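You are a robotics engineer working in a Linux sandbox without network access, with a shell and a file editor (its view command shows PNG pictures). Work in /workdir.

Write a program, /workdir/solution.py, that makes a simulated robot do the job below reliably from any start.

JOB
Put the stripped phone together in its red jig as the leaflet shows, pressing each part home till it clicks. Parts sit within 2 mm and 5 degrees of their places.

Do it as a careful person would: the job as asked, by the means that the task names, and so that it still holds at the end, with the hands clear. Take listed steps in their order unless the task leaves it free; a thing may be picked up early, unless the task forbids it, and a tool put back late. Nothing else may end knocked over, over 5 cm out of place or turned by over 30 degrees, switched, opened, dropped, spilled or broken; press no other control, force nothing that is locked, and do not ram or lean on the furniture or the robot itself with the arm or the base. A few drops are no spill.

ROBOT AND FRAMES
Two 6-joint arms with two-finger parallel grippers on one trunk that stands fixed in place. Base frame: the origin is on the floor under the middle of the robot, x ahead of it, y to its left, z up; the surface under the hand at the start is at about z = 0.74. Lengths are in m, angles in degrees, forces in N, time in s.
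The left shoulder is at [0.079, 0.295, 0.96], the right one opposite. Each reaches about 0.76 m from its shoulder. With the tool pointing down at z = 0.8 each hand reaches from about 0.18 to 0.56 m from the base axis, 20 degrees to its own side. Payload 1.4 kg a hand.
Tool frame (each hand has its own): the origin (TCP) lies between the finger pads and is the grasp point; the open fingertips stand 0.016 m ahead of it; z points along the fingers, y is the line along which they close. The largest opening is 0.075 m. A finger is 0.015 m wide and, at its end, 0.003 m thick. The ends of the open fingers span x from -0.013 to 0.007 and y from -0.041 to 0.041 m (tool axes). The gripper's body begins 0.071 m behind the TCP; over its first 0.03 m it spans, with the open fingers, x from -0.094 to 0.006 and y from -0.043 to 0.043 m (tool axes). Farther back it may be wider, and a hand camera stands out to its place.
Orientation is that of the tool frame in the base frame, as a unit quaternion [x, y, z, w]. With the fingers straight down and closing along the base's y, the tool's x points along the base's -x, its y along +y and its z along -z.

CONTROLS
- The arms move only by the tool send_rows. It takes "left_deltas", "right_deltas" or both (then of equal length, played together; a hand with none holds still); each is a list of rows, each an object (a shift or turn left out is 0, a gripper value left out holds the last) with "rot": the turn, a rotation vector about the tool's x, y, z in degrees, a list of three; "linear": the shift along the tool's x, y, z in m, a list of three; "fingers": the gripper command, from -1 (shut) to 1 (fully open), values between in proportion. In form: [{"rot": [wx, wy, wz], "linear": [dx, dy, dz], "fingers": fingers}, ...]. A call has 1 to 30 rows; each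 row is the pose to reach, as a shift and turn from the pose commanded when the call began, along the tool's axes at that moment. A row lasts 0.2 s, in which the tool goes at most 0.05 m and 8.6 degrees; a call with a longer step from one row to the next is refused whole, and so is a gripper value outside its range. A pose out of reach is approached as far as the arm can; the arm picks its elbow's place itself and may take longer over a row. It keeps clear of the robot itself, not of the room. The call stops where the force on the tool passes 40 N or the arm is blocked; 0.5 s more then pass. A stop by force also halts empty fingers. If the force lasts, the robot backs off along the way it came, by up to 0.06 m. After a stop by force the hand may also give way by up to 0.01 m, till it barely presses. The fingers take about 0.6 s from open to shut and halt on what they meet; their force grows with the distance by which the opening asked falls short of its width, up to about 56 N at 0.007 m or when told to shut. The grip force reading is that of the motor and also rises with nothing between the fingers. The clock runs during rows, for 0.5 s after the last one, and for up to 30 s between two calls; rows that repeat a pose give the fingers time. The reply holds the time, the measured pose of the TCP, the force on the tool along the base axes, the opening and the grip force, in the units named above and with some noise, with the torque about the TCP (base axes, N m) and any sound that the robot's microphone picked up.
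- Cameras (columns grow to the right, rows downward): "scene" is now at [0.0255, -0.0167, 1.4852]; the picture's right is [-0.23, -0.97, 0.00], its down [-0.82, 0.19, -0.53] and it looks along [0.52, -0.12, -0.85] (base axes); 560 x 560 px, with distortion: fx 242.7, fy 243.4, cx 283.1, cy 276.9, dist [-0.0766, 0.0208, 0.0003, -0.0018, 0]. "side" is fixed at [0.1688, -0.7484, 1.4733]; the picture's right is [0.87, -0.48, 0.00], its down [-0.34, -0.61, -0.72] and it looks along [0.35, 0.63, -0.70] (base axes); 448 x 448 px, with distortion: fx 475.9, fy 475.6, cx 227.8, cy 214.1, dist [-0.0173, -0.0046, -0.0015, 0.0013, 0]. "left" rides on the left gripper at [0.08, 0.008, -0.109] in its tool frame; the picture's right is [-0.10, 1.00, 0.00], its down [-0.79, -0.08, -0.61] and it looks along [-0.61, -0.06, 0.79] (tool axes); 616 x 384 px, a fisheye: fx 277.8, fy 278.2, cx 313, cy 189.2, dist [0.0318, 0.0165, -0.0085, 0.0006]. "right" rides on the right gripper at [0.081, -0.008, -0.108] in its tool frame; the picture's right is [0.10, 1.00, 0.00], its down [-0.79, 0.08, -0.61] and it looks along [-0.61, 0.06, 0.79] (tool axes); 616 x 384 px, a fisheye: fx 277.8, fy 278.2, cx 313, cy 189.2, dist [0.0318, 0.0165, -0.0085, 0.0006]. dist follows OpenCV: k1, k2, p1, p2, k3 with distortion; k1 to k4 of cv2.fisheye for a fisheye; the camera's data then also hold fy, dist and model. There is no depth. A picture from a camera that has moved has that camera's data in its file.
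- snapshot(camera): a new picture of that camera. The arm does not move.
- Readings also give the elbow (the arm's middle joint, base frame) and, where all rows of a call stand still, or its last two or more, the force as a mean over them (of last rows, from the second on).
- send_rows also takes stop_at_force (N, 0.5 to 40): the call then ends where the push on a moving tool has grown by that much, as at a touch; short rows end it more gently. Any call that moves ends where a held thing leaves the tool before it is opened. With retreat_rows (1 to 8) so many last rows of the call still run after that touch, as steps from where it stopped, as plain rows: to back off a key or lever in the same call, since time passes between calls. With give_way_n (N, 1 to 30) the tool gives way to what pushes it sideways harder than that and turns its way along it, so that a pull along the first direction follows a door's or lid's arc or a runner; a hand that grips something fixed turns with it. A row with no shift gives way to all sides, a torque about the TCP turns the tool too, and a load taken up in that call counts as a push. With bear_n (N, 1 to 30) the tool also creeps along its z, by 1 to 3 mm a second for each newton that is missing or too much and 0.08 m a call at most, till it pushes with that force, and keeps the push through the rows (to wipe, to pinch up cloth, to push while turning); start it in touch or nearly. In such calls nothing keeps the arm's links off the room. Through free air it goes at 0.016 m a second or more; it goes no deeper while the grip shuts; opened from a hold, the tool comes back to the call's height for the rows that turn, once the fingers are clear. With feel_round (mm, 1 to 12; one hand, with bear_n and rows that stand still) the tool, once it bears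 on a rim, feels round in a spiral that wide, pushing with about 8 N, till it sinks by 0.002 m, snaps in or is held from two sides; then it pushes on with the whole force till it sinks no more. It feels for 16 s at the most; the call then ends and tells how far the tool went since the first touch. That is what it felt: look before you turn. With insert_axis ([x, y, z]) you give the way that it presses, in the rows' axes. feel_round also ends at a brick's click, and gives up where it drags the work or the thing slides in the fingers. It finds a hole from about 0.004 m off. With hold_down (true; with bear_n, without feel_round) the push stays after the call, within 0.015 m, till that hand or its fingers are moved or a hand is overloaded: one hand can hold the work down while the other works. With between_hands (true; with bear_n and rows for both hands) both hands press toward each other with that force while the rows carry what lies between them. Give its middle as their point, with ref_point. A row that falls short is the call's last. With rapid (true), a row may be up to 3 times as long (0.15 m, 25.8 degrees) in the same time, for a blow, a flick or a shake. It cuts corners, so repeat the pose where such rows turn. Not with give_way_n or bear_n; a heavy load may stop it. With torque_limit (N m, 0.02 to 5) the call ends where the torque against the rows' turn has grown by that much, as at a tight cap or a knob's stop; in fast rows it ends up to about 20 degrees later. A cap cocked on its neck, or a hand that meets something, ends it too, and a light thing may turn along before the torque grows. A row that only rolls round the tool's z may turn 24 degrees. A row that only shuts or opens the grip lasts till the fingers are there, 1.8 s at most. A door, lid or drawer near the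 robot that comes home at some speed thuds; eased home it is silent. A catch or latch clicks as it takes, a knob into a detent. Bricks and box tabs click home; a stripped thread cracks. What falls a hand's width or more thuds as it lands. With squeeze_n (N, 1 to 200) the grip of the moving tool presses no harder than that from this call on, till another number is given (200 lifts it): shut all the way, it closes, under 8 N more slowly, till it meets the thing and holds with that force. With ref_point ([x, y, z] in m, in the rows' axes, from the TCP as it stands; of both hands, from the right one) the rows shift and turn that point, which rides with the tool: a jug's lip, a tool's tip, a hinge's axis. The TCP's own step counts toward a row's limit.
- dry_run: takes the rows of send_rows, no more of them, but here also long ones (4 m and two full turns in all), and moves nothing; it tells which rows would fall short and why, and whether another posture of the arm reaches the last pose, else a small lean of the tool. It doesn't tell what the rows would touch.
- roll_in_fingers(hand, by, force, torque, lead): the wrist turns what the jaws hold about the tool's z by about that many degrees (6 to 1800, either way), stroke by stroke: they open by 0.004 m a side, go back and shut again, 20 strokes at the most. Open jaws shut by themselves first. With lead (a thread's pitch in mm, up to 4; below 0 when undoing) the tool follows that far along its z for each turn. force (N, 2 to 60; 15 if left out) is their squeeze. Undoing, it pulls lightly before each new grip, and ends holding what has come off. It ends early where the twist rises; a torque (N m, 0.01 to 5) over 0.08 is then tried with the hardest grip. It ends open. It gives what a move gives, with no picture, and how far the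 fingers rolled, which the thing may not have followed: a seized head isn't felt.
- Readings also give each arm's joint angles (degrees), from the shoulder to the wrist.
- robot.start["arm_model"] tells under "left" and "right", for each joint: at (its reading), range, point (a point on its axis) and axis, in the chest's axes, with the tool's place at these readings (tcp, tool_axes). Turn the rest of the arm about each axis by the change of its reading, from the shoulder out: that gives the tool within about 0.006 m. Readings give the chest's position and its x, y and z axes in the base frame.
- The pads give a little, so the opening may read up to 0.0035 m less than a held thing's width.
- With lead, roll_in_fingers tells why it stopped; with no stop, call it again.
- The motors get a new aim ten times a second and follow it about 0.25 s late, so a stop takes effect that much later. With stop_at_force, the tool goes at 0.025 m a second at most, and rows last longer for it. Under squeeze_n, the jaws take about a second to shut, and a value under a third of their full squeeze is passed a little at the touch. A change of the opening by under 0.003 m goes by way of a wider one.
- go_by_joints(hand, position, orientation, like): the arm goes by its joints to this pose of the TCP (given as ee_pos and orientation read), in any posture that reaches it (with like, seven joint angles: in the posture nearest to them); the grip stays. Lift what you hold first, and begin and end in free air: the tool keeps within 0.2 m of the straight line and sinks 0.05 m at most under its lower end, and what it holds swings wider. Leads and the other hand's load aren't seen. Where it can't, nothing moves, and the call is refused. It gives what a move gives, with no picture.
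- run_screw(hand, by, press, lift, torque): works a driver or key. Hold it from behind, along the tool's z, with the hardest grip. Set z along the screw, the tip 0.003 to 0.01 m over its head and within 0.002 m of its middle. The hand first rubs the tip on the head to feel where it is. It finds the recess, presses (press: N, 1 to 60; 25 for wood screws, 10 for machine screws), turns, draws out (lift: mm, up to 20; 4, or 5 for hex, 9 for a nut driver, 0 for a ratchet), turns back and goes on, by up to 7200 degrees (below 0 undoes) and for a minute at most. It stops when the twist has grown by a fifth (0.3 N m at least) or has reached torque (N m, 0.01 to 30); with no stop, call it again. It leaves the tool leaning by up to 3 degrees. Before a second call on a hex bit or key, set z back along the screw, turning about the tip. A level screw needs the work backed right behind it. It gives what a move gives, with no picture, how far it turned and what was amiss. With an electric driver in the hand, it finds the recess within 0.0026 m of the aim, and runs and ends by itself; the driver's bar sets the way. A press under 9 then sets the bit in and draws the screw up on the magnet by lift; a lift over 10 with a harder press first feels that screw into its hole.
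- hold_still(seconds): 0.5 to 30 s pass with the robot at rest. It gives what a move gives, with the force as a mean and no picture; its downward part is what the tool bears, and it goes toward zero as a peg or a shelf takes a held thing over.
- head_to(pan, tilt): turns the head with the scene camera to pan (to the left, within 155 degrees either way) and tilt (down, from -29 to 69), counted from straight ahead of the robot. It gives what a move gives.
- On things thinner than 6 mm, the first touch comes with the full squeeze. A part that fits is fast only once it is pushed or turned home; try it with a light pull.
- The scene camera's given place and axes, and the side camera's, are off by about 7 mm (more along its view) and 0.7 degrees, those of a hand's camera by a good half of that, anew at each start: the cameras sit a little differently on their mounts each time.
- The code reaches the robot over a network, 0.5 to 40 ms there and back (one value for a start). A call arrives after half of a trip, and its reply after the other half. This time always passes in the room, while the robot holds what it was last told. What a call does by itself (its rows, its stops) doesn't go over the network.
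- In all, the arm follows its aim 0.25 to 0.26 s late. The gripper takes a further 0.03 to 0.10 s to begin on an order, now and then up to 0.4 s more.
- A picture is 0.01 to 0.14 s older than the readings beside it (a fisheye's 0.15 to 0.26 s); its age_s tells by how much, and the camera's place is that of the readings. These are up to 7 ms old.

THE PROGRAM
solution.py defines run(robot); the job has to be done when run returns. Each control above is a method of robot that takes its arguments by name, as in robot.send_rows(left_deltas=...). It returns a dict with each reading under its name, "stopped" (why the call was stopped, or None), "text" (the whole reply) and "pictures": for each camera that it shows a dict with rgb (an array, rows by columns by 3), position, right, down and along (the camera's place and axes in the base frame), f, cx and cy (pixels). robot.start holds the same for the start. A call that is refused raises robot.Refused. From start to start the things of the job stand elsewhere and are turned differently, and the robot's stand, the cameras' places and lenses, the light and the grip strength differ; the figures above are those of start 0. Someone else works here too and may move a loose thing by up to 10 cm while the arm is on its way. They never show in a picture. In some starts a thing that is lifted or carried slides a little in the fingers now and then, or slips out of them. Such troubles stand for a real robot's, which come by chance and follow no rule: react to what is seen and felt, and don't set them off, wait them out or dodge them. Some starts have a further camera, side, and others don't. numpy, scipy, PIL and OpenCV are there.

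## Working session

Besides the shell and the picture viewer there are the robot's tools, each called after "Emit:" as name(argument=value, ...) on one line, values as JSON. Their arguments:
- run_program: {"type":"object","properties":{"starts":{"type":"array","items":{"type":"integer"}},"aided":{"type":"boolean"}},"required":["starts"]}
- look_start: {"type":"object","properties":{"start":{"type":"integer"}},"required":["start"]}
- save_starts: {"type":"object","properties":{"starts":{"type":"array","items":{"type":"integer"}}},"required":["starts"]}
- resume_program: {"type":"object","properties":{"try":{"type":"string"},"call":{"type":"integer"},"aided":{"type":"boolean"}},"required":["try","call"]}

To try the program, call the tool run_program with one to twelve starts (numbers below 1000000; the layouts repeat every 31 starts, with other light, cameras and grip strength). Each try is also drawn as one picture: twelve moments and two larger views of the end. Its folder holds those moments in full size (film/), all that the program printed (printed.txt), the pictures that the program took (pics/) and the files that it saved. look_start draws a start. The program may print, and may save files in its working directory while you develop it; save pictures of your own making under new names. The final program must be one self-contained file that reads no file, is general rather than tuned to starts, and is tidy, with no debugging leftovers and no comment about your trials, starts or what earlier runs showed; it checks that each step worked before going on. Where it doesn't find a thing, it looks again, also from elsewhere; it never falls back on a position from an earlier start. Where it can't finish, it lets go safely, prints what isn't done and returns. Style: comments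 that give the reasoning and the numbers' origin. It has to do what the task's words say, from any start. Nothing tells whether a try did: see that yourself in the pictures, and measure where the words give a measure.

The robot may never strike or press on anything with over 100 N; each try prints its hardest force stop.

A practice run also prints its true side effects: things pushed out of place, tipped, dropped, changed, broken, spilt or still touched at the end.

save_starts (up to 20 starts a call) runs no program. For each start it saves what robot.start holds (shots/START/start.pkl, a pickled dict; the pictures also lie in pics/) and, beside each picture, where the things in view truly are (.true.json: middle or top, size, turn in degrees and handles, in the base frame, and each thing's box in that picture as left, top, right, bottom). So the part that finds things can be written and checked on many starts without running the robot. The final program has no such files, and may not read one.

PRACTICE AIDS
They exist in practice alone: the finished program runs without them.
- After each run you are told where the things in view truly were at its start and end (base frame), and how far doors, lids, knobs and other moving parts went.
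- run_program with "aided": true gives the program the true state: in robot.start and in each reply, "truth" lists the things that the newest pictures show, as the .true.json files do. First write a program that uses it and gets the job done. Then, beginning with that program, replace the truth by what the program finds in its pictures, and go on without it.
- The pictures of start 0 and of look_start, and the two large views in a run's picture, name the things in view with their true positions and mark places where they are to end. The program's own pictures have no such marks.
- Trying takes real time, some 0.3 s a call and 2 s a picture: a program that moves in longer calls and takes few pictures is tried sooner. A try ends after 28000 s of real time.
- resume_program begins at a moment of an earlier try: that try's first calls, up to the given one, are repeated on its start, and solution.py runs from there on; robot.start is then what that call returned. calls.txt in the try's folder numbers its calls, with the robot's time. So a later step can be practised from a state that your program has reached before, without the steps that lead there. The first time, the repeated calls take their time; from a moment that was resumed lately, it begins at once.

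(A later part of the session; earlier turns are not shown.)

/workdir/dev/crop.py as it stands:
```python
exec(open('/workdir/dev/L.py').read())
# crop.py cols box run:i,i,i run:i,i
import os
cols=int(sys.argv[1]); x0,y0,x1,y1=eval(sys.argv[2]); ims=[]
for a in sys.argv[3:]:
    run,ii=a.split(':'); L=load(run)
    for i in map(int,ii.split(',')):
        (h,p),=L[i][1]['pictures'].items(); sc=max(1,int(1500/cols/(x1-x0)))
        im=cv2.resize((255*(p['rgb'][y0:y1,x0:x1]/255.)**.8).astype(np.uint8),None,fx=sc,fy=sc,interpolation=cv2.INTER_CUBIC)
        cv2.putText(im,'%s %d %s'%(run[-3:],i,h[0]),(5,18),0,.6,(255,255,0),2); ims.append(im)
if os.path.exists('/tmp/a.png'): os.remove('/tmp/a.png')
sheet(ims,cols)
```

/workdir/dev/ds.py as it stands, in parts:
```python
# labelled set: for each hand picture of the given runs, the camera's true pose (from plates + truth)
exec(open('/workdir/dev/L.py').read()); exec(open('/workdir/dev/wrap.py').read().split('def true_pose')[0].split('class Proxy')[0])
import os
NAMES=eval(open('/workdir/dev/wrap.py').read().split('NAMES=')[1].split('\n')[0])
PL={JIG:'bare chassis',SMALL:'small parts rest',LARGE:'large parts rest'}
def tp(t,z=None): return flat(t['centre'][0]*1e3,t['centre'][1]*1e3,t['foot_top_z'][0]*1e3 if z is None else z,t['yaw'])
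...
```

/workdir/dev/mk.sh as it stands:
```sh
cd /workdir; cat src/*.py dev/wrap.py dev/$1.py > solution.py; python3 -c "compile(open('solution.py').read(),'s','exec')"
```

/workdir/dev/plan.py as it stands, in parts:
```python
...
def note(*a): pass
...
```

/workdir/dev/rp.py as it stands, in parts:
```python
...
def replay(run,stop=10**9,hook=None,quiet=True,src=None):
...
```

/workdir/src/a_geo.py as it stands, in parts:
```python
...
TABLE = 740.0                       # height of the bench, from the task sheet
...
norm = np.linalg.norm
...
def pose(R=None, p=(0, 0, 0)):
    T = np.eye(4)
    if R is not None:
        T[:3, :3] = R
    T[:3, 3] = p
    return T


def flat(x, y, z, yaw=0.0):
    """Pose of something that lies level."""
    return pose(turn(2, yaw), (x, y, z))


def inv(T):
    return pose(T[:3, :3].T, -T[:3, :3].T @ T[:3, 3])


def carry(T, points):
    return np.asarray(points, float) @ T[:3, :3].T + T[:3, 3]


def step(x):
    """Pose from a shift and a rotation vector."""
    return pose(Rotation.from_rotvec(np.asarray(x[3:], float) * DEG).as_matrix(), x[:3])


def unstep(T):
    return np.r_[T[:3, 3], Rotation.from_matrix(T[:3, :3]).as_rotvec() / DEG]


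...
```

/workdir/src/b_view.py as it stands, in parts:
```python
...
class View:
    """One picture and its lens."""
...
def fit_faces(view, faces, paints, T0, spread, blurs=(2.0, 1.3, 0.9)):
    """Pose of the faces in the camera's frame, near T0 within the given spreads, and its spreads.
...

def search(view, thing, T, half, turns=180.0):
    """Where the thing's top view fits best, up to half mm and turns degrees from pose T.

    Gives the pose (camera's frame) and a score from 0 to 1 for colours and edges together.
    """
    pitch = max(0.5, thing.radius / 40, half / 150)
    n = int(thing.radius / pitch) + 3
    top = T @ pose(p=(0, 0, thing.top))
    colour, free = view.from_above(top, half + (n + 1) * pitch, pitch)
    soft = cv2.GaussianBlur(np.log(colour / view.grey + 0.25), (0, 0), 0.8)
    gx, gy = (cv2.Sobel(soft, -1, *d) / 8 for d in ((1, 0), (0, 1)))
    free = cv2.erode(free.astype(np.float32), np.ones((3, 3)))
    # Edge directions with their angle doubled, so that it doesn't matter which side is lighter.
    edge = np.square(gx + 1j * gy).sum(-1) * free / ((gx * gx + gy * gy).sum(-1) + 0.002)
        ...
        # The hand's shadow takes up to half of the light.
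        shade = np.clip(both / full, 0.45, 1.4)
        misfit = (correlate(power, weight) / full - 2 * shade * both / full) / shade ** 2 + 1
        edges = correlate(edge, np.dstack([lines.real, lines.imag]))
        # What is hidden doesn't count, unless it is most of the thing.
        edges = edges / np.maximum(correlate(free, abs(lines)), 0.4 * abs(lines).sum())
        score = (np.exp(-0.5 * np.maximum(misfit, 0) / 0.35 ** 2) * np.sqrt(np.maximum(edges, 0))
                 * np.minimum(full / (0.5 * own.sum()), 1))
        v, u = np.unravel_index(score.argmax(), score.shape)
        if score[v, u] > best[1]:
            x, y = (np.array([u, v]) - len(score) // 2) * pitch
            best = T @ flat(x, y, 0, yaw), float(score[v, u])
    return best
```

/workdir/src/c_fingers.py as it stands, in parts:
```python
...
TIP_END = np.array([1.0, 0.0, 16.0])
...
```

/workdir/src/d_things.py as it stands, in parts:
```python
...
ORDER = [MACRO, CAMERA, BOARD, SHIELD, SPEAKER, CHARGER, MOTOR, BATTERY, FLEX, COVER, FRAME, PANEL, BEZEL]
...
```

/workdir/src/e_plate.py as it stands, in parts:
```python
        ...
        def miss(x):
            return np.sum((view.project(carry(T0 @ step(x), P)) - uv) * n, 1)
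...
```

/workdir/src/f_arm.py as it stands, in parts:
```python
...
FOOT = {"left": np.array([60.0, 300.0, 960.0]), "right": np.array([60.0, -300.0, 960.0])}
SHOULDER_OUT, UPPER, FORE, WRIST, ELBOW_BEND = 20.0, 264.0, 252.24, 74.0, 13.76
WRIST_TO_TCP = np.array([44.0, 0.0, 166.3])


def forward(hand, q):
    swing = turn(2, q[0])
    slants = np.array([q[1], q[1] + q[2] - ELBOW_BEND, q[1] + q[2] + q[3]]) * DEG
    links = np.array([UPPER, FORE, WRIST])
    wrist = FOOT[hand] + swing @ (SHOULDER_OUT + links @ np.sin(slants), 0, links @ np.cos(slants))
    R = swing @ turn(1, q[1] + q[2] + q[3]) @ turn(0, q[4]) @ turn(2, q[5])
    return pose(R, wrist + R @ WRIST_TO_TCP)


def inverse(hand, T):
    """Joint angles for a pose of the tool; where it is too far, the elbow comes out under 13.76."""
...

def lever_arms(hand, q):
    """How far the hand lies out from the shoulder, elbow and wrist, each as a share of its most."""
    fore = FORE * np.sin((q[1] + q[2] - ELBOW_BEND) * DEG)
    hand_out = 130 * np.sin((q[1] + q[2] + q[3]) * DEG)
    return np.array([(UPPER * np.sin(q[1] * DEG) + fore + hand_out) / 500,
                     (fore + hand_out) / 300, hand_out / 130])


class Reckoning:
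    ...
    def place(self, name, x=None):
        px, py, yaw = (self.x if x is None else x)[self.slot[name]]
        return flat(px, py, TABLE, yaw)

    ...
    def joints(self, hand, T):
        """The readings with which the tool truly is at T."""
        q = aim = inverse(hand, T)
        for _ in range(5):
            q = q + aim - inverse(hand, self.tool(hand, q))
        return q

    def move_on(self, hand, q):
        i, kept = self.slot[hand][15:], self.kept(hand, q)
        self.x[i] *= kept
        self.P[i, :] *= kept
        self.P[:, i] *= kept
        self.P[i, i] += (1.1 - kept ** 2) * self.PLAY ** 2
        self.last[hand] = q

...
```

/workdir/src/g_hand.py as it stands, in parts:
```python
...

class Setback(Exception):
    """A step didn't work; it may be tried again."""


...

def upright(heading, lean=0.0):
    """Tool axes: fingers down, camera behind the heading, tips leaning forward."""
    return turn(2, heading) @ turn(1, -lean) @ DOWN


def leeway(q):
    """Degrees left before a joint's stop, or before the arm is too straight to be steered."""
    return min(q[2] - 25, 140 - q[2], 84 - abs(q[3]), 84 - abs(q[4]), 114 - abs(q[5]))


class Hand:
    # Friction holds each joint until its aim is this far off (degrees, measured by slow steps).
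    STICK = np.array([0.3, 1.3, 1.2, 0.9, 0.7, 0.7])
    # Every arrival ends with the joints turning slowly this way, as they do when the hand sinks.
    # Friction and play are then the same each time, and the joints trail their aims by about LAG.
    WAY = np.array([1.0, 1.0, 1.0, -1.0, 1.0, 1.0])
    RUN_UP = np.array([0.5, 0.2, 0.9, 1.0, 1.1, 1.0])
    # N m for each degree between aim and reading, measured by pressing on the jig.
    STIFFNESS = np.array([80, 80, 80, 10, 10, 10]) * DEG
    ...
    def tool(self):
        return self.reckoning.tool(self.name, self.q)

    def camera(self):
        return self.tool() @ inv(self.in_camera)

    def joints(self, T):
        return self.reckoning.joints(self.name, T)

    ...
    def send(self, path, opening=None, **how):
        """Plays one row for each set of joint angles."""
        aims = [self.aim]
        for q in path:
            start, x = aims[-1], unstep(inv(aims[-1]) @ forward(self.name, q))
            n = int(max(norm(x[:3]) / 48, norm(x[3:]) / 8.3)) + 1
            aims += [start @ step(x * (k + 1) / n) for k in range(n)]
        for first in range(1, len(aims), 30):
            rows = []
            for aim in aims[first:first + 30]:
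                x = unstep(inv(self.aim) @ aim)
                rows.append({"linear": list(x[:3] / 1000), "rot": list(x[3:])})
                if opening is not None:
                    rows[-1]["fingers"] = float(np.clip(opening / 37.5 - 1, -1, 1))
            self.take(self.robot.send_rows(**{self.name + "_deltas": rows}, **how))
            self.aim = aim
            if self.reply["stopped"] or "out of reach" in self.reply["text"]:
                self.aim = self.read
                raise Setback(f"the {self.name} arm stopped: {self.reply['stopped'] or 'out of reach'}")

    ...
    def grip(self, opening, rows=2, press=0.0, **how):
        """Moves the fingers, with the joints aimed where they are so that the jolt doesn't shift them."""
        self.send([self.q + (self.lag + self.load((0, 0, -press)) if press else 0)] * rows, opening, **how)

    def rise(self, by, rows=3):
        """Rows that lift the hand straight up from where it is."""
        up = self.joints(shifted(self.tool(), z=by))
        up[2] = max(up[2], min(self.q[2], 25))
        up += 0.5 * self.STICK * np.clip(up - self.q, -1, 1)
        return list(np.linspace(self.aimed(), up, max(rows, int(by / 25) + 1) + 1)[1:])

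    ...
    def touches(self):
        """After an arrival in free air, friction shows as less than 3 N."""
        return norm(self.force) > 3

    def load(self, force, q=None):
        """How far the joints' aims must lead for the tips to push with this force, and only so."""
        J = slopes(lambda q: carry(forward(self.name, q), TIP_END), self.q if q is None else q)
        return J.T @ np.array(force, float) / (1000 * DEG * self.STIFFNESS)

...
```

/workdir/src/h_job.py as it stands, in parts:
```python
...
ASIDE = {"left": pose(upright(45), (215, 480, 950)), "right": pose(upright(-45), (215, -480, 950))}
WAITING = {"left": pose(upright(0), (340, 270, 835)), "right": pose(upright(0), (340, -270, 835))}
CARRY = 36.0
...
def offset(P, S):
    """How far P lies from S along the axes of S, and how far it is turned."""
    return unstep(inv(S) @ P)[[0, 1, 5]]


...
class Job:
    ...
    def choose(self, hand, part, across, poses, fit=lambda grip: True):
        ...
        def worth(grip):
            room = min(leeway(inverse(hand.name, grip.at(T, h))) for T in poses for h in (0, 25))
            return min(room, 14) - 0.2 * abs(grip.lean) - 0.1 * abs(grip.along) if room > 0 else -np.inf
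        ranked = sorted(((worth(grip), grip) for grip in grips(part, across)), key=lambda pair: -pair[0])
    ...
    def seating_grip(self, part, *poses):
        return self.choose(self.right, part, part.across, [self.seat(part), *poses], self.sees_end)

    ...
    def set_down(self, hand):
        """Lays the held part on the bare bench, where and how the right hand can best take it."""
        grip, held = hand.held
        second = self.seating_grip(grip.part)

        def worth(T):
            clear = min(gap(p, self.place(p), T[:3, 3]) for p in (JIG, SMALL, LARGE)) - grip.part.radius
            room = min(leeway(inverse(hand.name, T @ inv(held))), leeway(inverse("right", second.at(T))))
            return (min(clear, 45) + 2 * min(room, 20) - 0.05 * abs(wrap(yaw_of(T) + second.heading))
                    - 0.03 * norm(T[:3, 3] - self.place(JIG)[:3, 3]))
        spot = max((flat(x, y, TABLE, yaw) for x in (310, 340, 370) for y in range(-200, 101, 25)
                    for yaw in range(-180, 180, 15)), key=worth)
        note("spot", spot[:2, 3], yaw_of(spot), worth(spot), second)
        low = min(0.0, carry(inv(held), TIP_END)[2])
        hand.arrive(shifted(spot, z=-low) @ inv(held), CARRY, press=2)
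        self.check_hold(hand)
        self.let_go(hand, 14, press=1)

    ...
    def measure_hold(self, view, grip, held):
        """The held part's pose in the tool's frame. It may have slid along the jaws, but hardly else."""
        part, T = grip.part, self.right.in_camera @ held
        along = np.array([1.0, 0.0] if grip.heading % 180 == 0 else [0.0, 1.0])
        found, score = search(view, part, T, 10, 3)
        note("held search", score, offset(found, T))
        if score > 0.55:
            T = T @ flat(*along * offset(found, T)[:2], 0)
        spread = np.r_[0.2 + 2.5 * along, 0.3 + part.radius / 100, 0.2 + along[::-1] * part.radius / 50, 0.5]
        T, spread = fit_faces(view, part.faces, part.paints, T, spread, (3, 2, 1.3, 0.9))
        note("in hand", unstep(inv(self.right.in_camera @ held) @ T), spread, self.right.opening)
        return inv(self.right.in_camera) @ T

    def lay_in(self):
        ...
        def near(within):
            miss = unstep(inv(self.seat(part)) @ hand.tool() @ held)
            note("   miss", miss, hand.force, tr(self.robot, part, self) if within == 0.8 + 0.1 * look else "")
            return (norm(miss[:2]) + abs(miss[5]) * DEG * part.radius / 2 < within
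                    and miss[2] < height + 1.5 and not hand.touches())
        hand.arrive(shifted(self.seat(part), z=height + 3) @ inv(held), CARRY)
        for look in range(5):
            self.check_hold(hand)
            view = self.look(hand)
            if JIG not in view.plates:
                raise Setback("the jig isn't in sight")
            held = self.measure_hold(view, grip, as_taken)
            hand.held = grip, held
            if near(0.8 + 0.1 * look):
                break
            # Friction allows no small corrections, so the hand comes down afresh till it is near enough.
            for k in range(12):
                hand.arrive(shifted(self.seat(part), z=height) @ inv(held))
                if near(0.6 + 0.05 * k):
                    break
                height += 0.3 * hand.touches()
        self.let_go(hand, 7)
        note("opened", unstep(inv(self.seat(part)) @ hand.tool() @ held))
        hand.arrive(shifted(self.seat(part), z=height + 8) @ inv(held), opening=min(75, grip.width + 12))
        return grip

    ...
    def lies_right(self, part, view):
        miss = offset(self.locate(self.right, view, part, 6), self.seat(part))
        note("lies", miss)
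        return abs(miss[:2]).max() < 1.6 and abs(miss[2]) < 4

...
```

```bash
cd /workdir; python3 dev/crop.py 4 "(273,125,353,195)" 018_start7:38,44,46,48,54,79,87,90 018_start7:112,115,134,137; grep -v "^\s*$" runs/018_start11/printed.txt | cut -c1-200 | sed -n 9,150p
```

```text
   turns jig [0.83 0.13 0.68 0.13]
   look 19 right ['jig'] innov [ 0.58 -1.2   0.95]
   look 21 right ['jig', 'small rest'] innov [-7.11  2.35 -2.8 ]
===== macro camera 21 64.5 0
   stage macro camera [387.9  110.61 753.  ] -109.53616120540161 Grip(180, 16, 0)
   relay left Grip(90, 0, 0)
   look 24 left ['small rest'] innov [0.28 0.02 0.47]
   locate macro camera 0.66 [ 0.5  -0.5  -5.62]
      fit [ 0.45 -0.18 -0.63] 13.0 TRUTH abs [380. 109.] yaw -108.0 tilt 0 z [13. 18.]
   pick miss [ 0.52  0.17  1.09 -0.12  0.23 -0.16] [-0.2  0.7  0.6]
   pick miss [ 0.25  0.6   0.09 -0.01  0.21 -0.04] [0.3 0.2 0.4]
   closed 8.1 39.7 [0.4  0.12 0.19 0.1  0.19 0.07]
   spot [370. -50.] -90.0 80.76028952801809 Grip(90, 0, 0)
   stage macro camera [370.73 -50.91 740.  ] -90.0741759610641 Grip(90, 0, 0)
   look 32 right ['jig'] innov [ 2.29 -1.59 -1.23]
   locate macro camera 0.65 [-4.5  -3.5   5.62]
      fit [-4.34 -3.36  1.56] 0.0 TRUTH abs [364. -49.] yaw -89.0 tilt 0 z [0. 5.]
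   pick miss [-0.33 -0.27  1.34  0.11 -0.07  0.11] [ 0.9 -0.3  3.8]
   closed 8.3 18.1 [-0.58  0.61  1.74  0.11 -0.18  0.22]
   look 36 right ['jig'] innov [0.88 0.45 1.22]
   held search 0.4214421512555991 [-0.  1.  3.]
   in hand [-0.05  1.3  -0.01 -0.04 -0.02  0.25] [0.08 0.25 0.36 0.32 0.2  0.49] 8.3
      miss [-0.94  1.86  7.94  0.29  0.04  0.23] [-2.5 -1.5  0.5] TRUTH [-1.5  0.7  0. ] tilt 1 z [18. 23.]
      miss [0.77 0.7  5.24 0.16 0.27 0.  ] [-0.1 -0.3  1.6] 
      miss [-0.35  1.22  4.83  0.17  0.04  0.  ] [1.2 1.6 0.2] 
      miss [-0.59 -0.84  5.91  0.16  0.15  0.23] [2.4 1.3 0.6] 
      miss [-0.51  1.12  6.02  0.17 -0.07  0.11] [-0.1 -0.3  1.1] 
      miss [-0.26  0.61  2.82  0.17  0.04 -0.11] [3.  1.5 0.6] TRUTH [-0.5 -0.3  0. ] tilt 1 z [12. 17.]
      miss [-0.28  1.32  5.21  0.18 -0.19 -0.  ] [-0.3 -1.5  0.2] 
      miss [-0.05 -0.42  2.44 -0.29  0.03  0.11] [-1.2 -0.8  0.3] 
   look 44 right ['jig'] innov [-0.6  -0.01 -1.07]
   held search 0.40761197148715866 [-0.  1.  3.]
   in hand [ 0.14  0.14  0.06  0.02  0.01 -0.02] [0.1  0.24 0.36 0.32 0.2  0.49] 8.3
      miss [ 0.35 -2.25  1.44 -0.38  0.03 -0.39] [-1.2 -0.8  0.3] TRUTH [-0.5 -1.3  0. ] tilt 2 z [13. 17.]
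      miss [-0.17  0.79  4.55  0.2   0.05  0.08] [-0.5  0.   0.5] 
      miss [ 1.06 -1.47  4.65 -0.38 -0.08 -0.04] [-0.3 -1.   1.3] 
      miss [-0.63 -0.34  3.87  0.07  0.27  0.08] [1.4 0.1 0.8] 
      miss [ 0.5   0.13  4.57 -0.03  0.16  0.08] [ 0.5 -0.7  1.8] 
   look 49 right ['jig'] innov [-0.18  0.   -0.34]
   held search 0.43124418235435413 [0.  1.5 3. ]
   in hand [ 0.1  -0.09  0.06  0.02  0.01 -0.05] [0.1  0.24 0.36 0.32 0.2  0.5 ] 8.3
      miss [ 0.44 -0.18  4.23 -0.07  0.13 -0.06] [ 0.5 -0.7  1.8] TRUTH [-0.5  0.7  0. ] tilt 1 z [15. 20.]
   opened [ 1.26  0.32  4.32 -0.06  0.01 -0.05]
   look 52 right ['jig'] innov [ 0.47 -0.2   0.36]
   locate macro camera 0.64 [-0.5 -1.5 -0. ]
      fit [-0.47 -1.35  0.5 ] 12.0 TRUTH [-0.5 -1.3  0. ] tilt 0 z [12. 16.]
   lies [ 0.09 -1.67  0.42]
   stage macro camera [461.42 -98.43 752.  ] -91.0770163315518 Grip(90, 0, 0)
   look 54 right ['jig'] innov [-0.54  0.02 -0.67]
   locate macro camera 0.64 [-0. -0. -0.]
      fit [ 0.17 -0.03 -4.01] 12.0 TRUTH [-0.5 -1.3  0. ] tilt 0 z [12. 16.]
   pick miss [ 0.23  0.77 -0.8  -0.12  0.01  0.06] [-0.2 -0.5  0.1]
   pick miss [ 1.   -0.29  1.14  0.25  0.45 -0.16] [-1.3 -1.2  0.8]
   pick miss [-2.06 -0.29 -1.   -0.14 -0.22  0.06] [0.1 0.1 1.5]
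   pick miss [ 0.31  0.06  0.03  0.1  -0.12 -0.05] [0.1 0.  0. ]
   closed 8.3 34.0 [ 0.44 -0.85 -0.46  0.11 -0.    0.06]
   look 61 right ['jig'] innov [ 0.36 -0.16  0.05]
   held search 0.44230204736381956 [0. 1. 3.]
   in hand [-0.    0.94  0.06 -0.   -0.    0.08] [0.07 0.25 0.36 0.32 0.2  0.49] 8.3
      miss [-0.83  1.43  8.13  0.3   0.02  0.03] [ 0.4 -0.2  0.2] TRUTH [-1.5  1.7  0. ] tilt 0 z [18. 23.]
      miss [-0.28 -0.54  4.56 -0.16  0.12  0.03] [ 0.  -1.2  0.8] 
      miss [-0.01  0.04  3.34  0.07 -0.1  -0.19] [0.3 0.6 1. ] 
   look 64 right ['jig'] innov [-0.34 -0.05 -0.09]
   held search 0.4334902530222993 [0. 1. 3.]
   in hand [0.01 0.87 0.08 0.   0.   0.07] [0.08 0.25 0.36 0.32 0.2  0.49] 8.3
      miss [ 0.01 -0.35  3.26  0.03 -0.14 -0.2 ] [0.3 0.6 1. ] TRUTH [-0.5 -0.3  0. ] tilt 0 z [13. 18.]
   opened [ 0.5  -0.82  3.57 -0.2  -0.14 -0.2 ]
   look 67 right ['jig'] innov [-0.17  0.08 -0.06]
   locate macro camera 0.62 [-0.  -0.5 -0. ]
      fit [ 0.08 -0.38  1.26] 12.0 TRUTH [-0.5 -0.3  0. ] tilt 0 z [12. 16.]
   lies [ 0.15 -0.81  1.05]
   [69 send_rows] ['heard: snap']
   touch [ 1.82 -1.11  3.24  0.24  0.33  0.09] [-1.1 -1.7  2.6]
   look 72 right ['jig'] innov [0.1  0.04 0.03]
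   HOME? ['snap'] TRUTH [-0.5 -0.3  0. ] tilt 0 z [10. 15.]
===== main camera 72 174.6 1
   stage main camera [407.32 169.43 753.  ] -109.3938770012346 Grip(180, 28, 0)
   relay left Grip(90, 0, 0)
   look 75 left ['small rest'] innov [ 1.76 -0.96  1.92]
   locate main camera 0.75 [0.  0.5 9. ]
      fit [0.16 0.37 6.27] 13.0 TRUTH abs [400. 168.] yaw -108.0 tilt 0 z [13. 18.]
   pick miss [ 0.63  0.55 -0.59 -0.05  0.03  0.04] [-0.5 -0.5  1.3]
   closed 11.2 20.9 [ 0.94  0.59 -0.2   0.06  0.02 -0.07]
   spot [370. -50.] -180.0 80.76535235966833 Grip(180, 0, 0)
   stage main camera [370.39 -51.45 740.  ] -179.8926213292767 Grip(180, 0, 0)
   look 83 right ['jig'] innov [ 0.49 -1.93 -0.64]
   locate main camera 0.69 [ 6.5 -2.5 -4.5]
      fit [ 6.75 -2.58 -0.13] 0.0 TRUTH abs [360. -52.] yaw -179.0 tilt 0 z [0. 5.]
   pick miss [-0.2  -0.4   1.64 -0.02  0.22 -0.01] [1.6 0.3 5. ]
   closed 11.1 21.0 [-0.52  0.09  1.84 -0.03  0.11  0.1 ]
   look 88 right ['jig'] innov [ 0.63  0.4  -2.63]
   held search 0.46933184761886015 [-0.5  1.   3. ]
   in hand [-0.81  0.15  0.04 -0.03  0.06  0.11] [0.26 0.06 0.37 0.2  0.36 0.49] 11.0
      miss [-1.57  0.17  5.11 -0.49  0.34 -0.27] [0.5 0.1 0.7] TRUTH [-0.8 -0.2 -1. ] tilt 2 z [16. 22.]
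      miss [-0.73 -0.26  4.2   0.08  0.27  0.07] [0.3 0.1 0.5] 
      miss [ 0.29  0.02  4.66  0.01 -0.14  0.06] [ 0.5 -0.4  1. ] 
   look 91 right ['jig'] innov [-0.16 -0.24 -0.03]
   held search 0.46809971542926293 [-0.5  0.5  3. ]
   in hand [-0.89  0.08 -0.   -0.02  0.07  0.08] [0.26 0.06 0.37 0.2  0.36 0.49] 11.0
      miss [ 0.1  -0.01  4.59 -0.09 -0.13 -0.  ] [ 0.5 -0.4  1. ] TRUTH [ 0.2 -0.2  0. ] tilt 1 z [16. 21.]
   opened [ 0.16  0.32  4.3  -0.01 -0.04 -0.16]
   look 94 right ['jig'] innov [ 0.17 -0.03  0.7 ]
   locate main camera 0.64 [ 0.  -0.5  0. ]
      fit [ 0.02 -0.51  0.4 ] 12.0 TRUTH [-0.8 -0.2  0. ] tilt 0 z [12. 17.]
   lies [-0.37 -0.25  0.44]
   [96 send_rows] ['heard: snap']
   touch [ 0.38  0.95  1.94  0.08 -0.08 -0.07] [ 1.4 -0.3  2.9]
   look 99 right ['jig'] innov [-0.6  -0.67 -0.69]
   HOME? ['snap'] TRUTH [-0.8 -0.2  0. ] tilt 0 z [10. 15.]
===== main board 99 238.5 2
   stage main board [478.75 207.17 753.  ] -109.69594786614542 None
   relay left Grip(90, 0, 0)
   look 102 left ['small rest'] innov [-0.41 -0.54 -0.24]
   locate main board 0.66 [ 0.   -0.62  0.  ]
      fit [-0.02  0.23 -0.23] 13.0 TRUTH abs [471. 210.] yaw -108.0 tilt 0 z [13. 16.]
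   pick miss [-0.18 -0.39  0.47  0.16  0.26 -0.02] [ 0.1 -0.1  0.5]
   closed 35.4 16.1 [-0.13 -0.86  0.39  0.07  0.39  0.09]
   spot [ 340. -100.] -90.0 80.66104174393884 Grip(90, 0, 0)
   stage main board [ 339.94 -100.82  740.  ] -89.92339182767705 Grip(90, 0, 0)
   look 110 right [] innov [0. 0. 0.]
   locate main board 0.6 [-4.92 -9.85 -0.  ]
      fit [-4.92 -9.35 -0.44] 0.0 TRUTH abs [332. -99.] yaw -89.0 tilt 0 z [0. 3.]
   pick miss [ 1.17 -1.2   2.54  0.33  0.07  0.22] [ 0.1 -0.5  3.8]
   pick miss [ 0.45 -0.01  2.43  0.21  0.07 -0.01] [0.7 0.4 3.2]
   closed 35.2 15.0 [ 0.23  0.47  2.54  0.33 -0.04  0.1 ]
   look 115 right ['jig'] innov [ 0.38 -3.26 -1.09]
   held search 0.5846121501313741 [-0.    2.46  1.5 ]
   in hand [-0.    2.59  0.48  0.98 -0.05  0.46] [0.06 0.26 0.39 0.38 0.19 0.22] 35.2
      miss [0.55 4.69 8.79 0.87 0.17 0.3 ] [ 0.7 -0.5  0.4] TRUTH [0.2 4.1 0. ] tilt 1 z [19. 23.]
      miss [ 0.5  -1.13  2.79 -0.16 -0.1  -0.05] [-2.3 -2.4  0.3] 
      miss [-0.26 -0.26  6.91 -0.05  0.13 -0.17] [ 1.4 -0.3  1.7] 
   look 118 right ['jig'] innov [-0.48 -0.78  0.41]
   held search 0.5659181580963392 [-0.    2.46  1.5 ]
   in hand [-0.04  2.51  0.48  1.34 -0.06  0.37] [0.06 0.25 0.38 0.37 0.19 0.22] 35.2
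      miss [-0.27 -0.48  7.31  0.22  0.08 -0.19] [ 1.4 -0.3  1.7] TRUTH [-0.8 -0.9  0. ] tilt 1 z [17. 22.]
   opened [ 0.45 -0.17  7.61  0.23 -0.03 -0.19]
   look 121 right ['jig'] innov [-0.35 -0.53 -0.38]
   locate main board 0.59 [ 0.62 -0.   -1.86]
      fit [ 0.96 -0.21 -0.02] 12.0 TRUTH [-0.8 -0.9  0. ] tilt 0 z [12. 15.]
   lies [ 0.13 -0.46 -0.18]
   [123 send_rows] ['heard: snap']
   touch [-0.32 -0.38  1.45  0.05 -0.21  0.02] [-0.4 -0.4  4.7]
```

View /tmp/a.png

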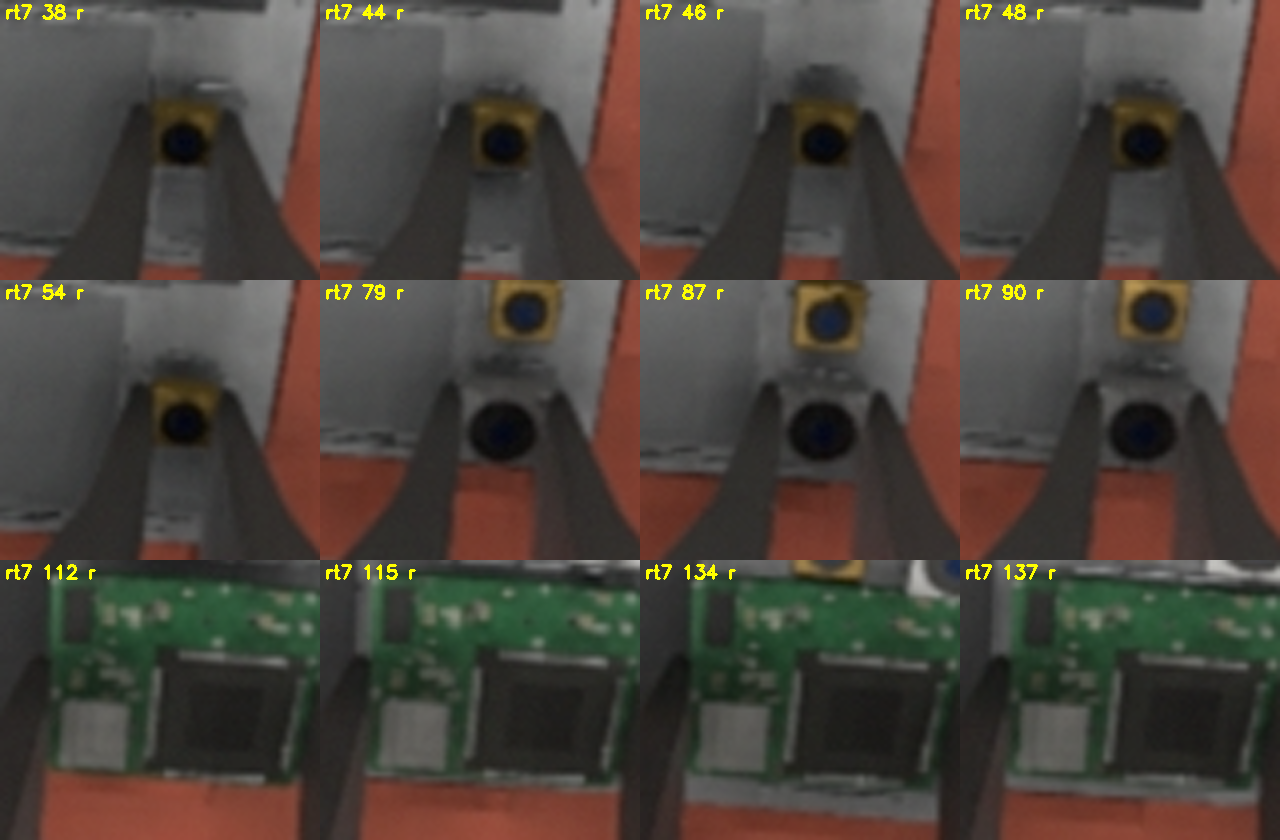

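```bash
cd /workdir; cat > dev/ed.py <<'EOF'
class F:
    def __init__(s,name): s.f='/workdir/src/'+name; s.s=open(s.f).read()
    def sub(s,a,b):
        assert s.s.count(a)==1,(s.s.count(a),a); s.s=s.s.replace(a,b); s.save()
    def between(s,a,b,new):
        assert s.s.count(a)==1,(s.s.count(a),a); i=s.s.index(a); j=s.s.index(b,i) if b else len(s.s); s.s=s.s[:i]+new+s.s[j:]; s.save()
    def save(s): open(s.f,'w').write(s.s)
EOF
python3 - <<'EOF'
exec(open('/workdir/dev/ed.py').read())
f=F('f_arm.py')
f.sub('''WRIST_TO_TCP = np.array([44.0, 0.0, 166.3])
''','''WRIST_TO_TCP = np.array([44.0, 0.0, 166.3])
# With less bend than this in the elbow, small errors of the pose become large ones of the joints.
STRAIGHT = ELBOW_BEND + 15


class Setback(Exception):
    """A step didn't work; it may be tried again."""


class Lost(Setback):
    """A part isn't where it was thought to be."""
''')
f.sub('''def lever_arms(hand, q):''','''def steerable(hand, T, pivot):
    """Joint angles for T; where the arm would be too straight, the tool leans out about the pivot."""
    out = pivot - FOOT[hand]
    axis = np.array([0, 0, 0, out[1], -out[0], 0]) / norm(out[:2])
    for lean in np.arange(0, 40, 0.2):
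        q = inverse(hand, pose(p=pivot) @ step(lean * axis) @ pose(p=-pivot) @ T)
        if q[2] >= STRAIGHT:
            return q
    raise Setback(f"the {hand} arm doesn't reach so far")


def leeway(q):
    """Degrees left before a joint's stop, or before the arm is too straight."""
    return min(q[2] - STRAIGHT, 140 - q[2], 84 - abs(q[3]), 84 - abs(q[4]), 114 - abs(q[5]))


def lever_arms(hand, q):''')
f.between('''        q = aim = inverse(hand, T)''','''    def move_on''','''        tip = carry(T, TIP_END)
        q = steerable(hand, T, tip)
        for _ in range(5):
            q = steerable(hand, T @ inv(self.tool(hand, q)) @ forward(hand, q), tip)
        return q

''')
g=F('g_hand.py')
g.between('class Setback','def upright','')
g.between('def leeway','class Hand','')
g.sub('''        up[2] = max(up[2], min(self.q[2], 25))
''','')
g.sub('''        aims = [self.aim]
''','''        # Trailing and pressing take the aim up to 20 mm under the bench; more would be a blow.
        if min(carry(self.reckoning.tool(self.name, q), TIP_END)[2] for q in path) < TABLE - 25:
            raise Setback(f"the {self.name} hand's way leads into the bench")
        aims = [self.aim]
''')
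g.sub('''        """After an arrival in free air, friction shows as less than 3 N."""
        return norm(self.force) > 3''','''        """After an arrival in free air, friction shows as an upward force of less than 2 N."""
        return self.force[2] > 2.3''')
b=F('b_view.py')
b.sub('''def search(view, thing, T, half, turns=180.0):
    """Where the thing's top view fits best, up to half mm and turns degrees from pose T.
''','''def search(view, thing, T, reach, turns=180.0):
    """Where the thing's top view fits best, within reach (mm, or a pair) and turns (degrees) of T.
''')
b.sub('''    pitch = max(0.5, thing.radius / 40, half / 150)''','''    half = np.max(reach)
    pitch = max(0.25 if half <= 10 and not turns else 0.5, thing.radius / 40 * bool(turns), half / 150)''')
b.sub('''        v, u = np.unravel_index(score.argmax(), score.shape)
        if score[v, u] > best[1]:
            x, y = (np.array([u, v]) - len(score) // 2) * pitch
            best = T @ flat(x, y, 0, yaw), float(score[v, u])
''','''        xy = (np.indices(score.shape)[::-1].reshape(2, -1).T - len(score) // 2) * pitch
        score = score.ravel() * (abs(xy) <= reach).all(1)
        if score.max() > best[1]:
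            best = T @ flat(*xy[score.argmax()], 0, yaw), float(score.max())
''')
EOF
cat > dev/h1.py <<'EOF'
# in-hand measurements on logged runs
sys_path=__import__('sys').path; sys_path.insert(0,'/workdir/dev'); import rp
exec(open('/workdir/dev/L.py').read())
import os
def collect(run):
    fn=f'/tmp/held_{run}.pkl'
    if os.path.exists(fn): return pickle.load(open(fn,'rb'))
    out=[]
    def hook(G,R):
        old=G['Job'].measure_hold
        def new(self,view,grip,held,*a):
            h=self.right; t=self.robot.truth; P=G['true_pose'](self.robot,G['NAMES'][grip.part]); C=G['true_pose'](self.robot,'bare chassis',740)
            out.append(dict(i=R.i,part=grip.part.name,heading=grip.heading,pic=h.picture,free=view.free.astype(bool),grey=view.grey,T=h.in_camera@held,
               true=inv(h.camera())@self.place(G['JIG'])@inv(C)@P))
            return old(self,view,grip,held,*a)
        G['Job'].measure_hold=new
    rp.replay(run,hook=hook); pickle.dump(out,open(fn,'wb')); return out
BY={p.name:p for p in ORDER}
for run in sys.argv[1:]:
    for o in collect(run):
        v=View(o['pic']); v.free=o['free'].astype(np.float32); v.grey=o['grey']; part=BY[o['part']]; T=o['T']
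        k=0 if o['heading']%180==0 else 1; along=np.eye(2)[k]
        S,score=search(v,part,T,0.6+9.4*along,0)
        res=[]
        for sp,bl in ((2.5,(3,2,1.3,.9)),(2.5,(1.3,.9)),(0.3,(1.3,.9))):
            spread=np.r_[0.2+sp*along,0.2,0.2+along[::-1]*part.radius/200,0.5]
            U,_=fit_faces(v,part.faces,part.paints,T@flat(*along*offset(S,T)[:2],0),spread,bl); res.append(offset(U,T)[k])
        print(run,o['i'],'%-14s'%part.name,'true',round(offset(o['true'],T)[k],1),'search',offset(S,T)[:2],round(score,2),'fits',np.array(res),unstep(inv(T)@U))
EOF
(python3 dev/h1.py 018_start7 > /tmp/h7.txt 2>&1 &) ; python3 dev/h1.py 018_start11; sleep 20; cat /tmp/h7.txt
```

```text
018_start11 36 macro camera   true 0.1 search [-0.    1.25] 0.57 fits [1.3 1.3 1.3] [-0.05  1.3  -0.   -0.02 -0.02  0.25]
018_start11 44 macro camera   true 1.1 search [-0.    1.25] 0.53 fits [0.45 1.22 1.25] [-0.02  1.25  0.01 -0.01 -0.01  0.18]
018_start11 49 macro camera   true 0.8 search [-0.    1.25] 0.57 fits [1.38 1.39 1.36] [-0.05  1.36  0.   -0.02 -0.01  0.21]
018_start11 61 macro camera   true 1.2 search [0.   0.75] 0.56 fits [0.97 0.96 0.94] [-0.    0.94  0.04 -0.    0.    0.08]
018_start11 64 macro camera   true 0.9 search [0.   0.75] 0.54 fits [0.94 0.94 0.92] [ 0.    0.92  0.03 -0.    0.    0.09]
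018_start11 88 main camera    true -0.0 search [-0.5  0.5] 0.47 fits [-0.83 -0.82 -0.8 ] [-0.8   0.15  0.04 -0.03  0.02  0.11]
018_start11 91 main camera    true -0.8 search [-0.5   0.25] 0.48 fits [-0.88 -0.88 -0.83] [-0.83  0.08  0.03 -0.02  0.03  0.08]
018_start11 115 main board     true 2.0 search [0.   2.75] 0.53 fits [2.87 2.88 2.87] [ 0.01  2.87  0.17  0.46 -0.03  0.39]
018_start11 118 main board     true 2.1 search [0.   2.75] 0.53 fits [2.82 2.82 2.82] [-0.02  2.82  0.18  0.55 -0.03  0.36]
018_start7 38 macro camera   true -1.0 search [0.25 0.  ] 0.43 fits [-0.23 -0.22 -0.16] [-0.16  0.01  0.06 -0.   -0.    0.03]
018_start7 44 macro camera   true -0.6 search [0.25 0.25] 0.43 fits [0.92 0.9  0.82] [ 0.82  0.14 -0.03 -0.02 -0.02 -0.02]
018_start7 46 macro camera   true 0.1 search [0.25 0.  ] 0.43 fits [-0.21 -0.23 -0.14] [-0.14 -0.05  0.06 -0.   -0.   -0.01]
018_start7 48 macro camera   true -0.7 search [0.25 0.  ] 0.41 fits [1.   0.98 0.83] [ 0.83  0.08 -0.03 -0.01 -0.01 -0.01]
018_start7 54 macro camera   true -0.5 search [ 0.25 -0.25] 0.43 fits [ 0.04 -0.23 -0.15] [-0.15 -0.08  0.06  0.    0.   -0.01]
018_start7 79 main camera    true 0.3 search [ 0.   -0.25] 0.46 fits [-0.34 -0.34 -0.3 ] [-0.3  -0.2   0.03  0.03 -0.01  0.03]
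018_start7 87 main camera    true -0.4 search [0. 0.] 0.48 fits [-0.29 -0.29 -0.26] [-0.26 -0.02  0.03  0.01  0.   -0.  ]
018_start7 90 main camera    true -0.7 search [0. 0.] 0.48 fits [-0.33 -0.32 -0.3 ] [-0.3  -0.12  0.03  0.02  0.   -0.07]
018_start7 112 main board     true -0.2 search [ 0. -1.] 0.59 fits [-1. -1. -1.] [ 0.04 -1.    0.15  0.35 -0.05  0.43]
018_start7 115 main board     true -1.0 search [ 0. -1.] 0.57 fits [-1.45 -1.35 -1.32] [-0.02 -1.32  0.17  1.07 -0.09  0.28]
018_start7 134 main board     true 1.2 search [-0.25  1.  ] 0.59 fits [0.37 0.37 0.44] [ 0.    0.44  0.09  0.47 -0.06 -0.12]
018_start7 137 main board     true 0.3 search [-0.25  0.5 ] 0.59 fits [0.3  0.31 0.33] [-0.05  0.33  0.1   0.57 -0.18 -0.08]
018_start7 150 main board     true 0.8 search [-0.25  0.25] 0.6 fits [0.03 0.03 0.05] [-0.05  0.05  0.2   0.8  -0.16 -0.13]
018_start7 163 main board     true 1.2 search [-0.25  1.25] 0.57 fits [0.31 0.51 0.62] [ 0.06  0.62 -0.13 -0.95  0.06 -0.08]
018_start7 169 main board     true 0.8 search [-0.25  0.  ] 0.55 fits [0.39 0.37 0.33] [-0.02  0.33 -0.01 -1.14 -0.01 -0.46]
```

```bash
cd /workdir; python3 - <<'EOF'
exec(open('/workdir/dev/ed.py').read())
b=F('b_view.py')
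b.sub('''    pitch = max(0.25 if half <= 10 and not turns else 0.5, thing.radius / 40 * bool(turns), half / 150)''',
'''    pitch = max(0.5, thing.radius / 40, half / 150) / (1 if turns else 2)''')
h=F('h_job.py')
h.between('''        found, score = search(view, part, T, 10, 3)''','''        note("in hand"''','''        found, score = search(view, part, T, 0.6 + 12 * along, 0)
        note("held search", score, offset(found, T))
        if score < 0.2:
            raise Setback(f"the {part.name} doesn't sit right in the fingers")
        # The outline tells much about a large part, but a small one's is mixed up with shadows.
        free = (part.radius / 55) ** 2
        spread = np.r_[0.15 + free * along, 0.15 + free / 2, 0.15 + free * along[::-1], 0.5]
        T, spread = fit_faces(view, part.faces, part.paints, T @ flat(*along * offset(found, T)[:2], 0), spread)
''')
h.sub('''and miss[2] < height + 1.5 and not hand.touches())''','''and abs(miss[2] - height) < 2 * within and not hand.touches())''')
h.sub('''                if near(0.6 + 0.05 * k):''','''                if near(0.65 + 0.05 * k):''')
h.sub('''if near(0.8 + 0.1 * look):''','''if near(0.9 + 0.1 * look):''')
h.sub('''within == 0.8 + 0.1 * look''','''within == 0.9 + 0.1 * look''')
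h.sub('''abs(miss[:2]).max() < 1.6 and''','''abs(miss[:2]).max() < 1.9 and''')
h.sub('''(340, 270, 835)''','''(330, 330, 835)''')
h.sub('''(340, -270, 835)''','''(330, -330, 835)''')
h.sub('''for y in range(-200, 101, 25)
''','''for y in range(nearest, 101, 25)
''')
h.sub('''        second = self.seating_grip(grip.part)
''','''        second = self.seating_grip(grip.part)
        nearest = -75 if hand is self.left else -200    # the left arm must stay clear of the right
''')
h.sub('min(room, 14)','min(room, 16)')
EOF
sh dev/mk.sh e7; (python3 dev/plan.py 0 2 4 6 8 10 12 14 16 18 20 22 24 26 28 30 > /tmp/p0.txt 2>&1 &); python3 dev/plan.py 1 3 5 7 9 11 13 15 17 19 21 23 25 27 29; sleep 15; cat /tmp/p0.txt
```

```text
1 True [478. -90.] macro 0(90,0) main c0(180,0) main b0(90,8) copper0(180,8) loudsp0(90,0) chargi0(90,0) vibrat0(90,0) bat(180,0,0) fle(180,0,-10) board 0(180,4) inn(180,0,0) bac(180,0,0) lens b0(180,0) 1
3 True [478. -90.] macro 0(90,0) main c0(180,0) main b0(90,8) copper0(180,8) loudsp20(90,0) chargi0(90,0) vibrat0(90,0) bat(180,0,0) fle(180,0,0) board -8(180,4) inn(180,0,0) PULL [-50.   0.] Grip(90,0,0) bac(180,-4,0) lens b0(180,0) 1
5 True [478 -90] macro 0(90,0) main c0(180,0) main b8(90,8) copper0(180,8) loudsp24(90,0) chargi0(90,0) vibrat0(90,0) bat(180,0,0) fle(0,-24,-10) board 20(180,4) inn(180,-4,20) bac(180,-4,10) lens b0(180,0) 1
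7 True [ 528. -140.] macro 0(180,0) main c0(180,4) main b0(90,12) copper24(90,16) loudsp20(90,8) chargi8(90,4) vibrat0(90,0) bat(180,0,0) fle(0,-20,-10) board 20(180,12) inn(0,-20,0) bac(180,0,0) lens b0(180,4) 1
9 True [ 478. -240.] macro 20(90,0) main c4(180,0) main b4(90,0) copperNone(90,0) loudsp20(90,0) chargi32(90,0) vibrat0(90,0) bat(0,0,0) fle(180,0,-10) board 32(180,0) inn(0,0,0) PULL [-50.  20.] Grip(90,0,0) bac(180,0,0) lens b16(90,0) 1
11 True [ 478. -140.] macro 0(90,0) main c0(180,0) main b0(90,4) copper0(180,0) loudsp0(90,0) chargi0(90,0) vibrat0(90,0) bat(180,0,0) fle(180,-12,0) board 0(180,0) inn(180,0,0) bac(180,-4,0) lens b0(90,0) 1
13 True [478 -90] macro 0(90,0) main c0(180,0) main b0(90,8) copper12(180,8) loudsp0(90,0) chargi0(90,0) vibrat0(90,0) bat(0,-24,20) fle(0,-20,-10) board 0(180,4) inn(0,-12,30) bac(180,-8,10) lens b0(180,0) 1
15 True [ 478. -190.] macro 0(90,0) main c0(180,0) main b0(90,0) copper24(90,0) loudsp24(90,0) chargi0(90,0) vibrat0(90,0) bat(0,0,0) fle(0,0,-20) board 24(180,0) inn(0,0,-20) bac(0,24,-20) lens b0(90,0) 1
17 True [ 578. -140.] macro 16(90,20) main c0(180,32) main b0(90,24) copper36(90,28) loudsp12(90,20) chargi24(90,16) vibrat0(90,12) bat(0,-16,10) fle(0,-20,-10) board 24(0,-24) inn(0,-24,0) PULL [-80.  20.] Grip(90,0,0) bac(180,36,-10) lens b12(90,20) 1
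19 True [ 478. -140.] macro 0(90,0) main c0(180,0) main b0(90,4) copper16(180,0) loudsp0(90,0) chargi4(90,0) vibrat0(90,0) bat(180,0,0) fle(0,-16,-10) board 0(180,0) inn(180,-12,10) PULL [-80.   0.] Grip(90,0,0) bac(0,0,-10) lens b0(90,0) 1
21 True [478 -90] macro 0(90,0) main c0(180,0) main b0(90,8) copper4(180,8) loudsp0(90,0) chargi0(90,0) vibrat0(90,0) bat(180,-4,10) fle(0,-24,-10) board 0(180,4) inn(180,-4,20) bac(180,-8,0) lens b0(180,0) 1
23 True [ 478. -140.] macro 0(90,0) main c0(180,0) main b0(90,4) copper0(90,4) loudsp12(90,0) chargi0(90,0) vibrat0(90,0) bat(0,-12,10) fle(0,-20,-10) board 0(180,0) inn(0,-24,0) bac(180,-8,30) lens b0(90,0) 1
25 True [ 578 -140] macro 16(90,20) main c0(180,32) main b0(90,24) copper32(90,28) loudsp8(90,20) chargi24(90,16) vibrat0(90,12) bat(0,-8,0) fleNone board 20(0,-24) PULL [-190.   60.] Grip(90,16,0) inn(0,-24,0) bac(0,-24,0) lens b8(90,20) 2
27 True [ 478. -190.] macro 0(90,0) main c0(180,0) main b0(90,0) copper32(90,0) loudsp24(90,0) chargi20(90,0) vibrat0(90,0) bat(0,0,0) fle(180,0,-10) board 28(180,0) inn(180,0,0) PULL [-40.   0.] Grip(90,0,0) bac(180,0,0) lens b0(90,0) 1
29 True [ 478. -140.] macro 0(90,0) main c0(180,0) main b0(90,4) copper0(180,0) loudsp0(90,0) chargi0(90,0) vibrat0(90,0) bat(0,-24,10) fle(0,-20,-10) board 0(180,0) inn(180,0,0) bac(180,-4,0) lens b0(90,0) 1
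0 True [ 478. -140.] macro 0(90,0) main c0(180,0) main b0(90,4) copper24(90,4) loudsp0(90,0) chargi4(90,0) vibrat0(90,0) bat(180,-4,10) fle(0,-20,-20) board 16(180,0) inn(180,-12,20) PULL [-50.   0.] Grip(90,0,0) bac(0,0,-10) lens b0(90,0) 1
2 True [ 528 -190] macro 24(180,0) main c4(180,0) main b0(90,8) copper36(180,8) loudsp12(90,8) chargi28(90,0) vibrat0(90,0) bat(0,0,0) fle(180,0,0) board 28(180,0) inn(0,0,0) PULL [-60.  20.] Grip(90,0,0) bac(0,-4,0) lens b16(180,0) 1
4 True [ 478. -140.] macro 0(90,0) main c0(180,0) main b0(90,4) copper16(90,4) loudsp0(90,0) chargi4(90,0) vibrat0(90,0) bat(0,-12,10) fle(0,-20,-10) board 0(180,0) inn(0,-24,0) bac(180,-8,20) lens b0(90,0) 1
6 True [478. -90.] macro 0(90,0) main c0(180,0) main b0(90,8) copper28(180,8) loudsp12(90,0) chargi16(90,0) vibrat0(90,0) bat(180,0,0) fle(180,0,-10) board 20(180,4) inn(180,0,0) PULL [-30.   0.] Grip(90,0,0) bac(180,4,-10) lens b0(180,0) 1
8 True [ 478. -140.] macro 0(90,0) main c0(180,0) main b0(90,4) copper28(180,0) loudsp-4(90,0) chargi12(90,0) vibrat0(90,0) bat(0,-12,10) fle(0,-16,-10) board 20(180,0) inn(0,-8,20) bac(0,0,-20) lens b0(90,0) 1
10 True [ 478. -140.] macro 0(90,0) main c0(180,0) main b0(90,4) copper8(180,0) loudsp0(90,0) chargi0(90,0) vibrat0(90,0) bat(0,-12,10) fle(0,-20,-10) board 0(180,0) inn(0,-20,0) bac(180,-12,20) lens b0(90,0) 1
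12 True [ 478. -140.] macro 0(90,0) main c0(180,0) main b0(90,4) copper24(90,4) loudsp24(90,0) chargi0(90,0) vibrat0(90,0) bat(180,0,0) fle(180,0,-10) board 24(180,0) inn(180,0,0) PULL [-60.   0.] Grip(90,0,0) bac(180,4,-20) lens b0(90,0) 1
14 True [ 578. -140.] macro 12(90,20) main c0(180,32) main b0(90,24) copper36(90,28) loudsp12(90,20) chargi20(90,16) vibrat0(90,12) bat(0,-20,20) fle(0,-24,-10) board 20(0,-24) inn(0,-24,-10) PULL [-100.   20.] Grip(90,0,0) bac(180,36,-10) lens b8(90,20) 2
16 True [478. -40.] macro 0(90,8) main c0(180,12) main b0(90,16) copper16(90,16) loudsp16(90,4) chargi0(90,0) vibrat0(90,0) bat(180,0,10) fle(0,-24,0) board 16(180,16) inn(180,0,10) bac(180,0,0) lens b0(90,12) 1
18 True [478 -90] macro 0(90,0) main c0(180,0) main b0(90,8) copper0(180,8) loudsp0(90,0) chargi0(90,0) vibrat0(90,0) bat(180,0,0) fle(180,-12,-10) board 0(180,4) inn(180,0,0) PULL [-80.   0.] Grip(90,0,0) bac(180,-8,10) lens b0(180,0) 2
20 True [ 528. -140.] macro 0(180,0) main c0(180,4) main b0(90,12) copper16(90,16) loudsp16(90,8) chargi0(90,4) vibrat0(90,0) bat(180,0,0) fle(180,-4,-10) board 16(180,12) PULL [-130.  -40.] Grip(90,0,0) inn(0,-8,20) bac(0,0,-10) lens b0(180,4) 2
22 True [ 478. -140.] macro 0(90,0) main c0(180,0) main b0(90,4) copper24(90,4) loudsp8(90,0) chargi8(90,0) vibrat0(90,0) bat(180,4,0) fle(180,0,-10) board 16(180,0) inn(180,0,0) PULL [-40.  20.] Grip(90,0,0) bac(180,0,0) lens b0(90,0) 1
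24 True [ 478. -190.] macro 0(90,0) main c0(180,0) main b0(90,0) copper12(90,0) loudsp0(90,0) chargi0(90,0) vibrat0(90,0) bat(0,0,0) fle(0,-8,-20) board 0(180,0) inn(0,-4,0) bac(180,-12,0) lens b0(90,0) 1
26 True [528. -90.] macro 0(90,12) main c0(180,16) main b0(90,20) copper20(90,20) loudsp4(90,12) chargi4(90,8) vibrat0(90,4) bat(180,12,0) fle(180,8,-10) board 12(180,24) inn(180,12,-10) bac(180,24,-10) lens b0(90,16) 1
28 True [ 478. -140.] macro 0(90,0) main c0(180,0) main b0(90,4) copper0(180,0) loudsp0(90,0) chargi0(90,0) vibrat0(90,0) bat(0,-12,10) fle(0,-8,-20) board 0(180,0) inn(0,-4,0) bac(180,-16,30) lens b0(90,0) 1
30 True [ 478. -140.] macro 0(90,0) main c0(180,0) main b20(90,4) copper32(180,0) loudsp36(90,0) chargi20(90,0) vibrat0(90,0) bat(0,-16,0) fle(0,-16,-10) board 32(180,0) inn(0,-12,20) bac(0,-4,10) lens b20(90,0) 1
```

```bash
cd /workdir; sh dev/mk.sh e7; (for i in $(seq 1 60); do sleep 60; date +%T; free -m | sed -n 2p; ps -eo rss,pcpu,args --sort=-rss | head -6 | cut -c1-100; done > /tmp/mon.txt 2>&1 &) 
```

```text
(no output)
```

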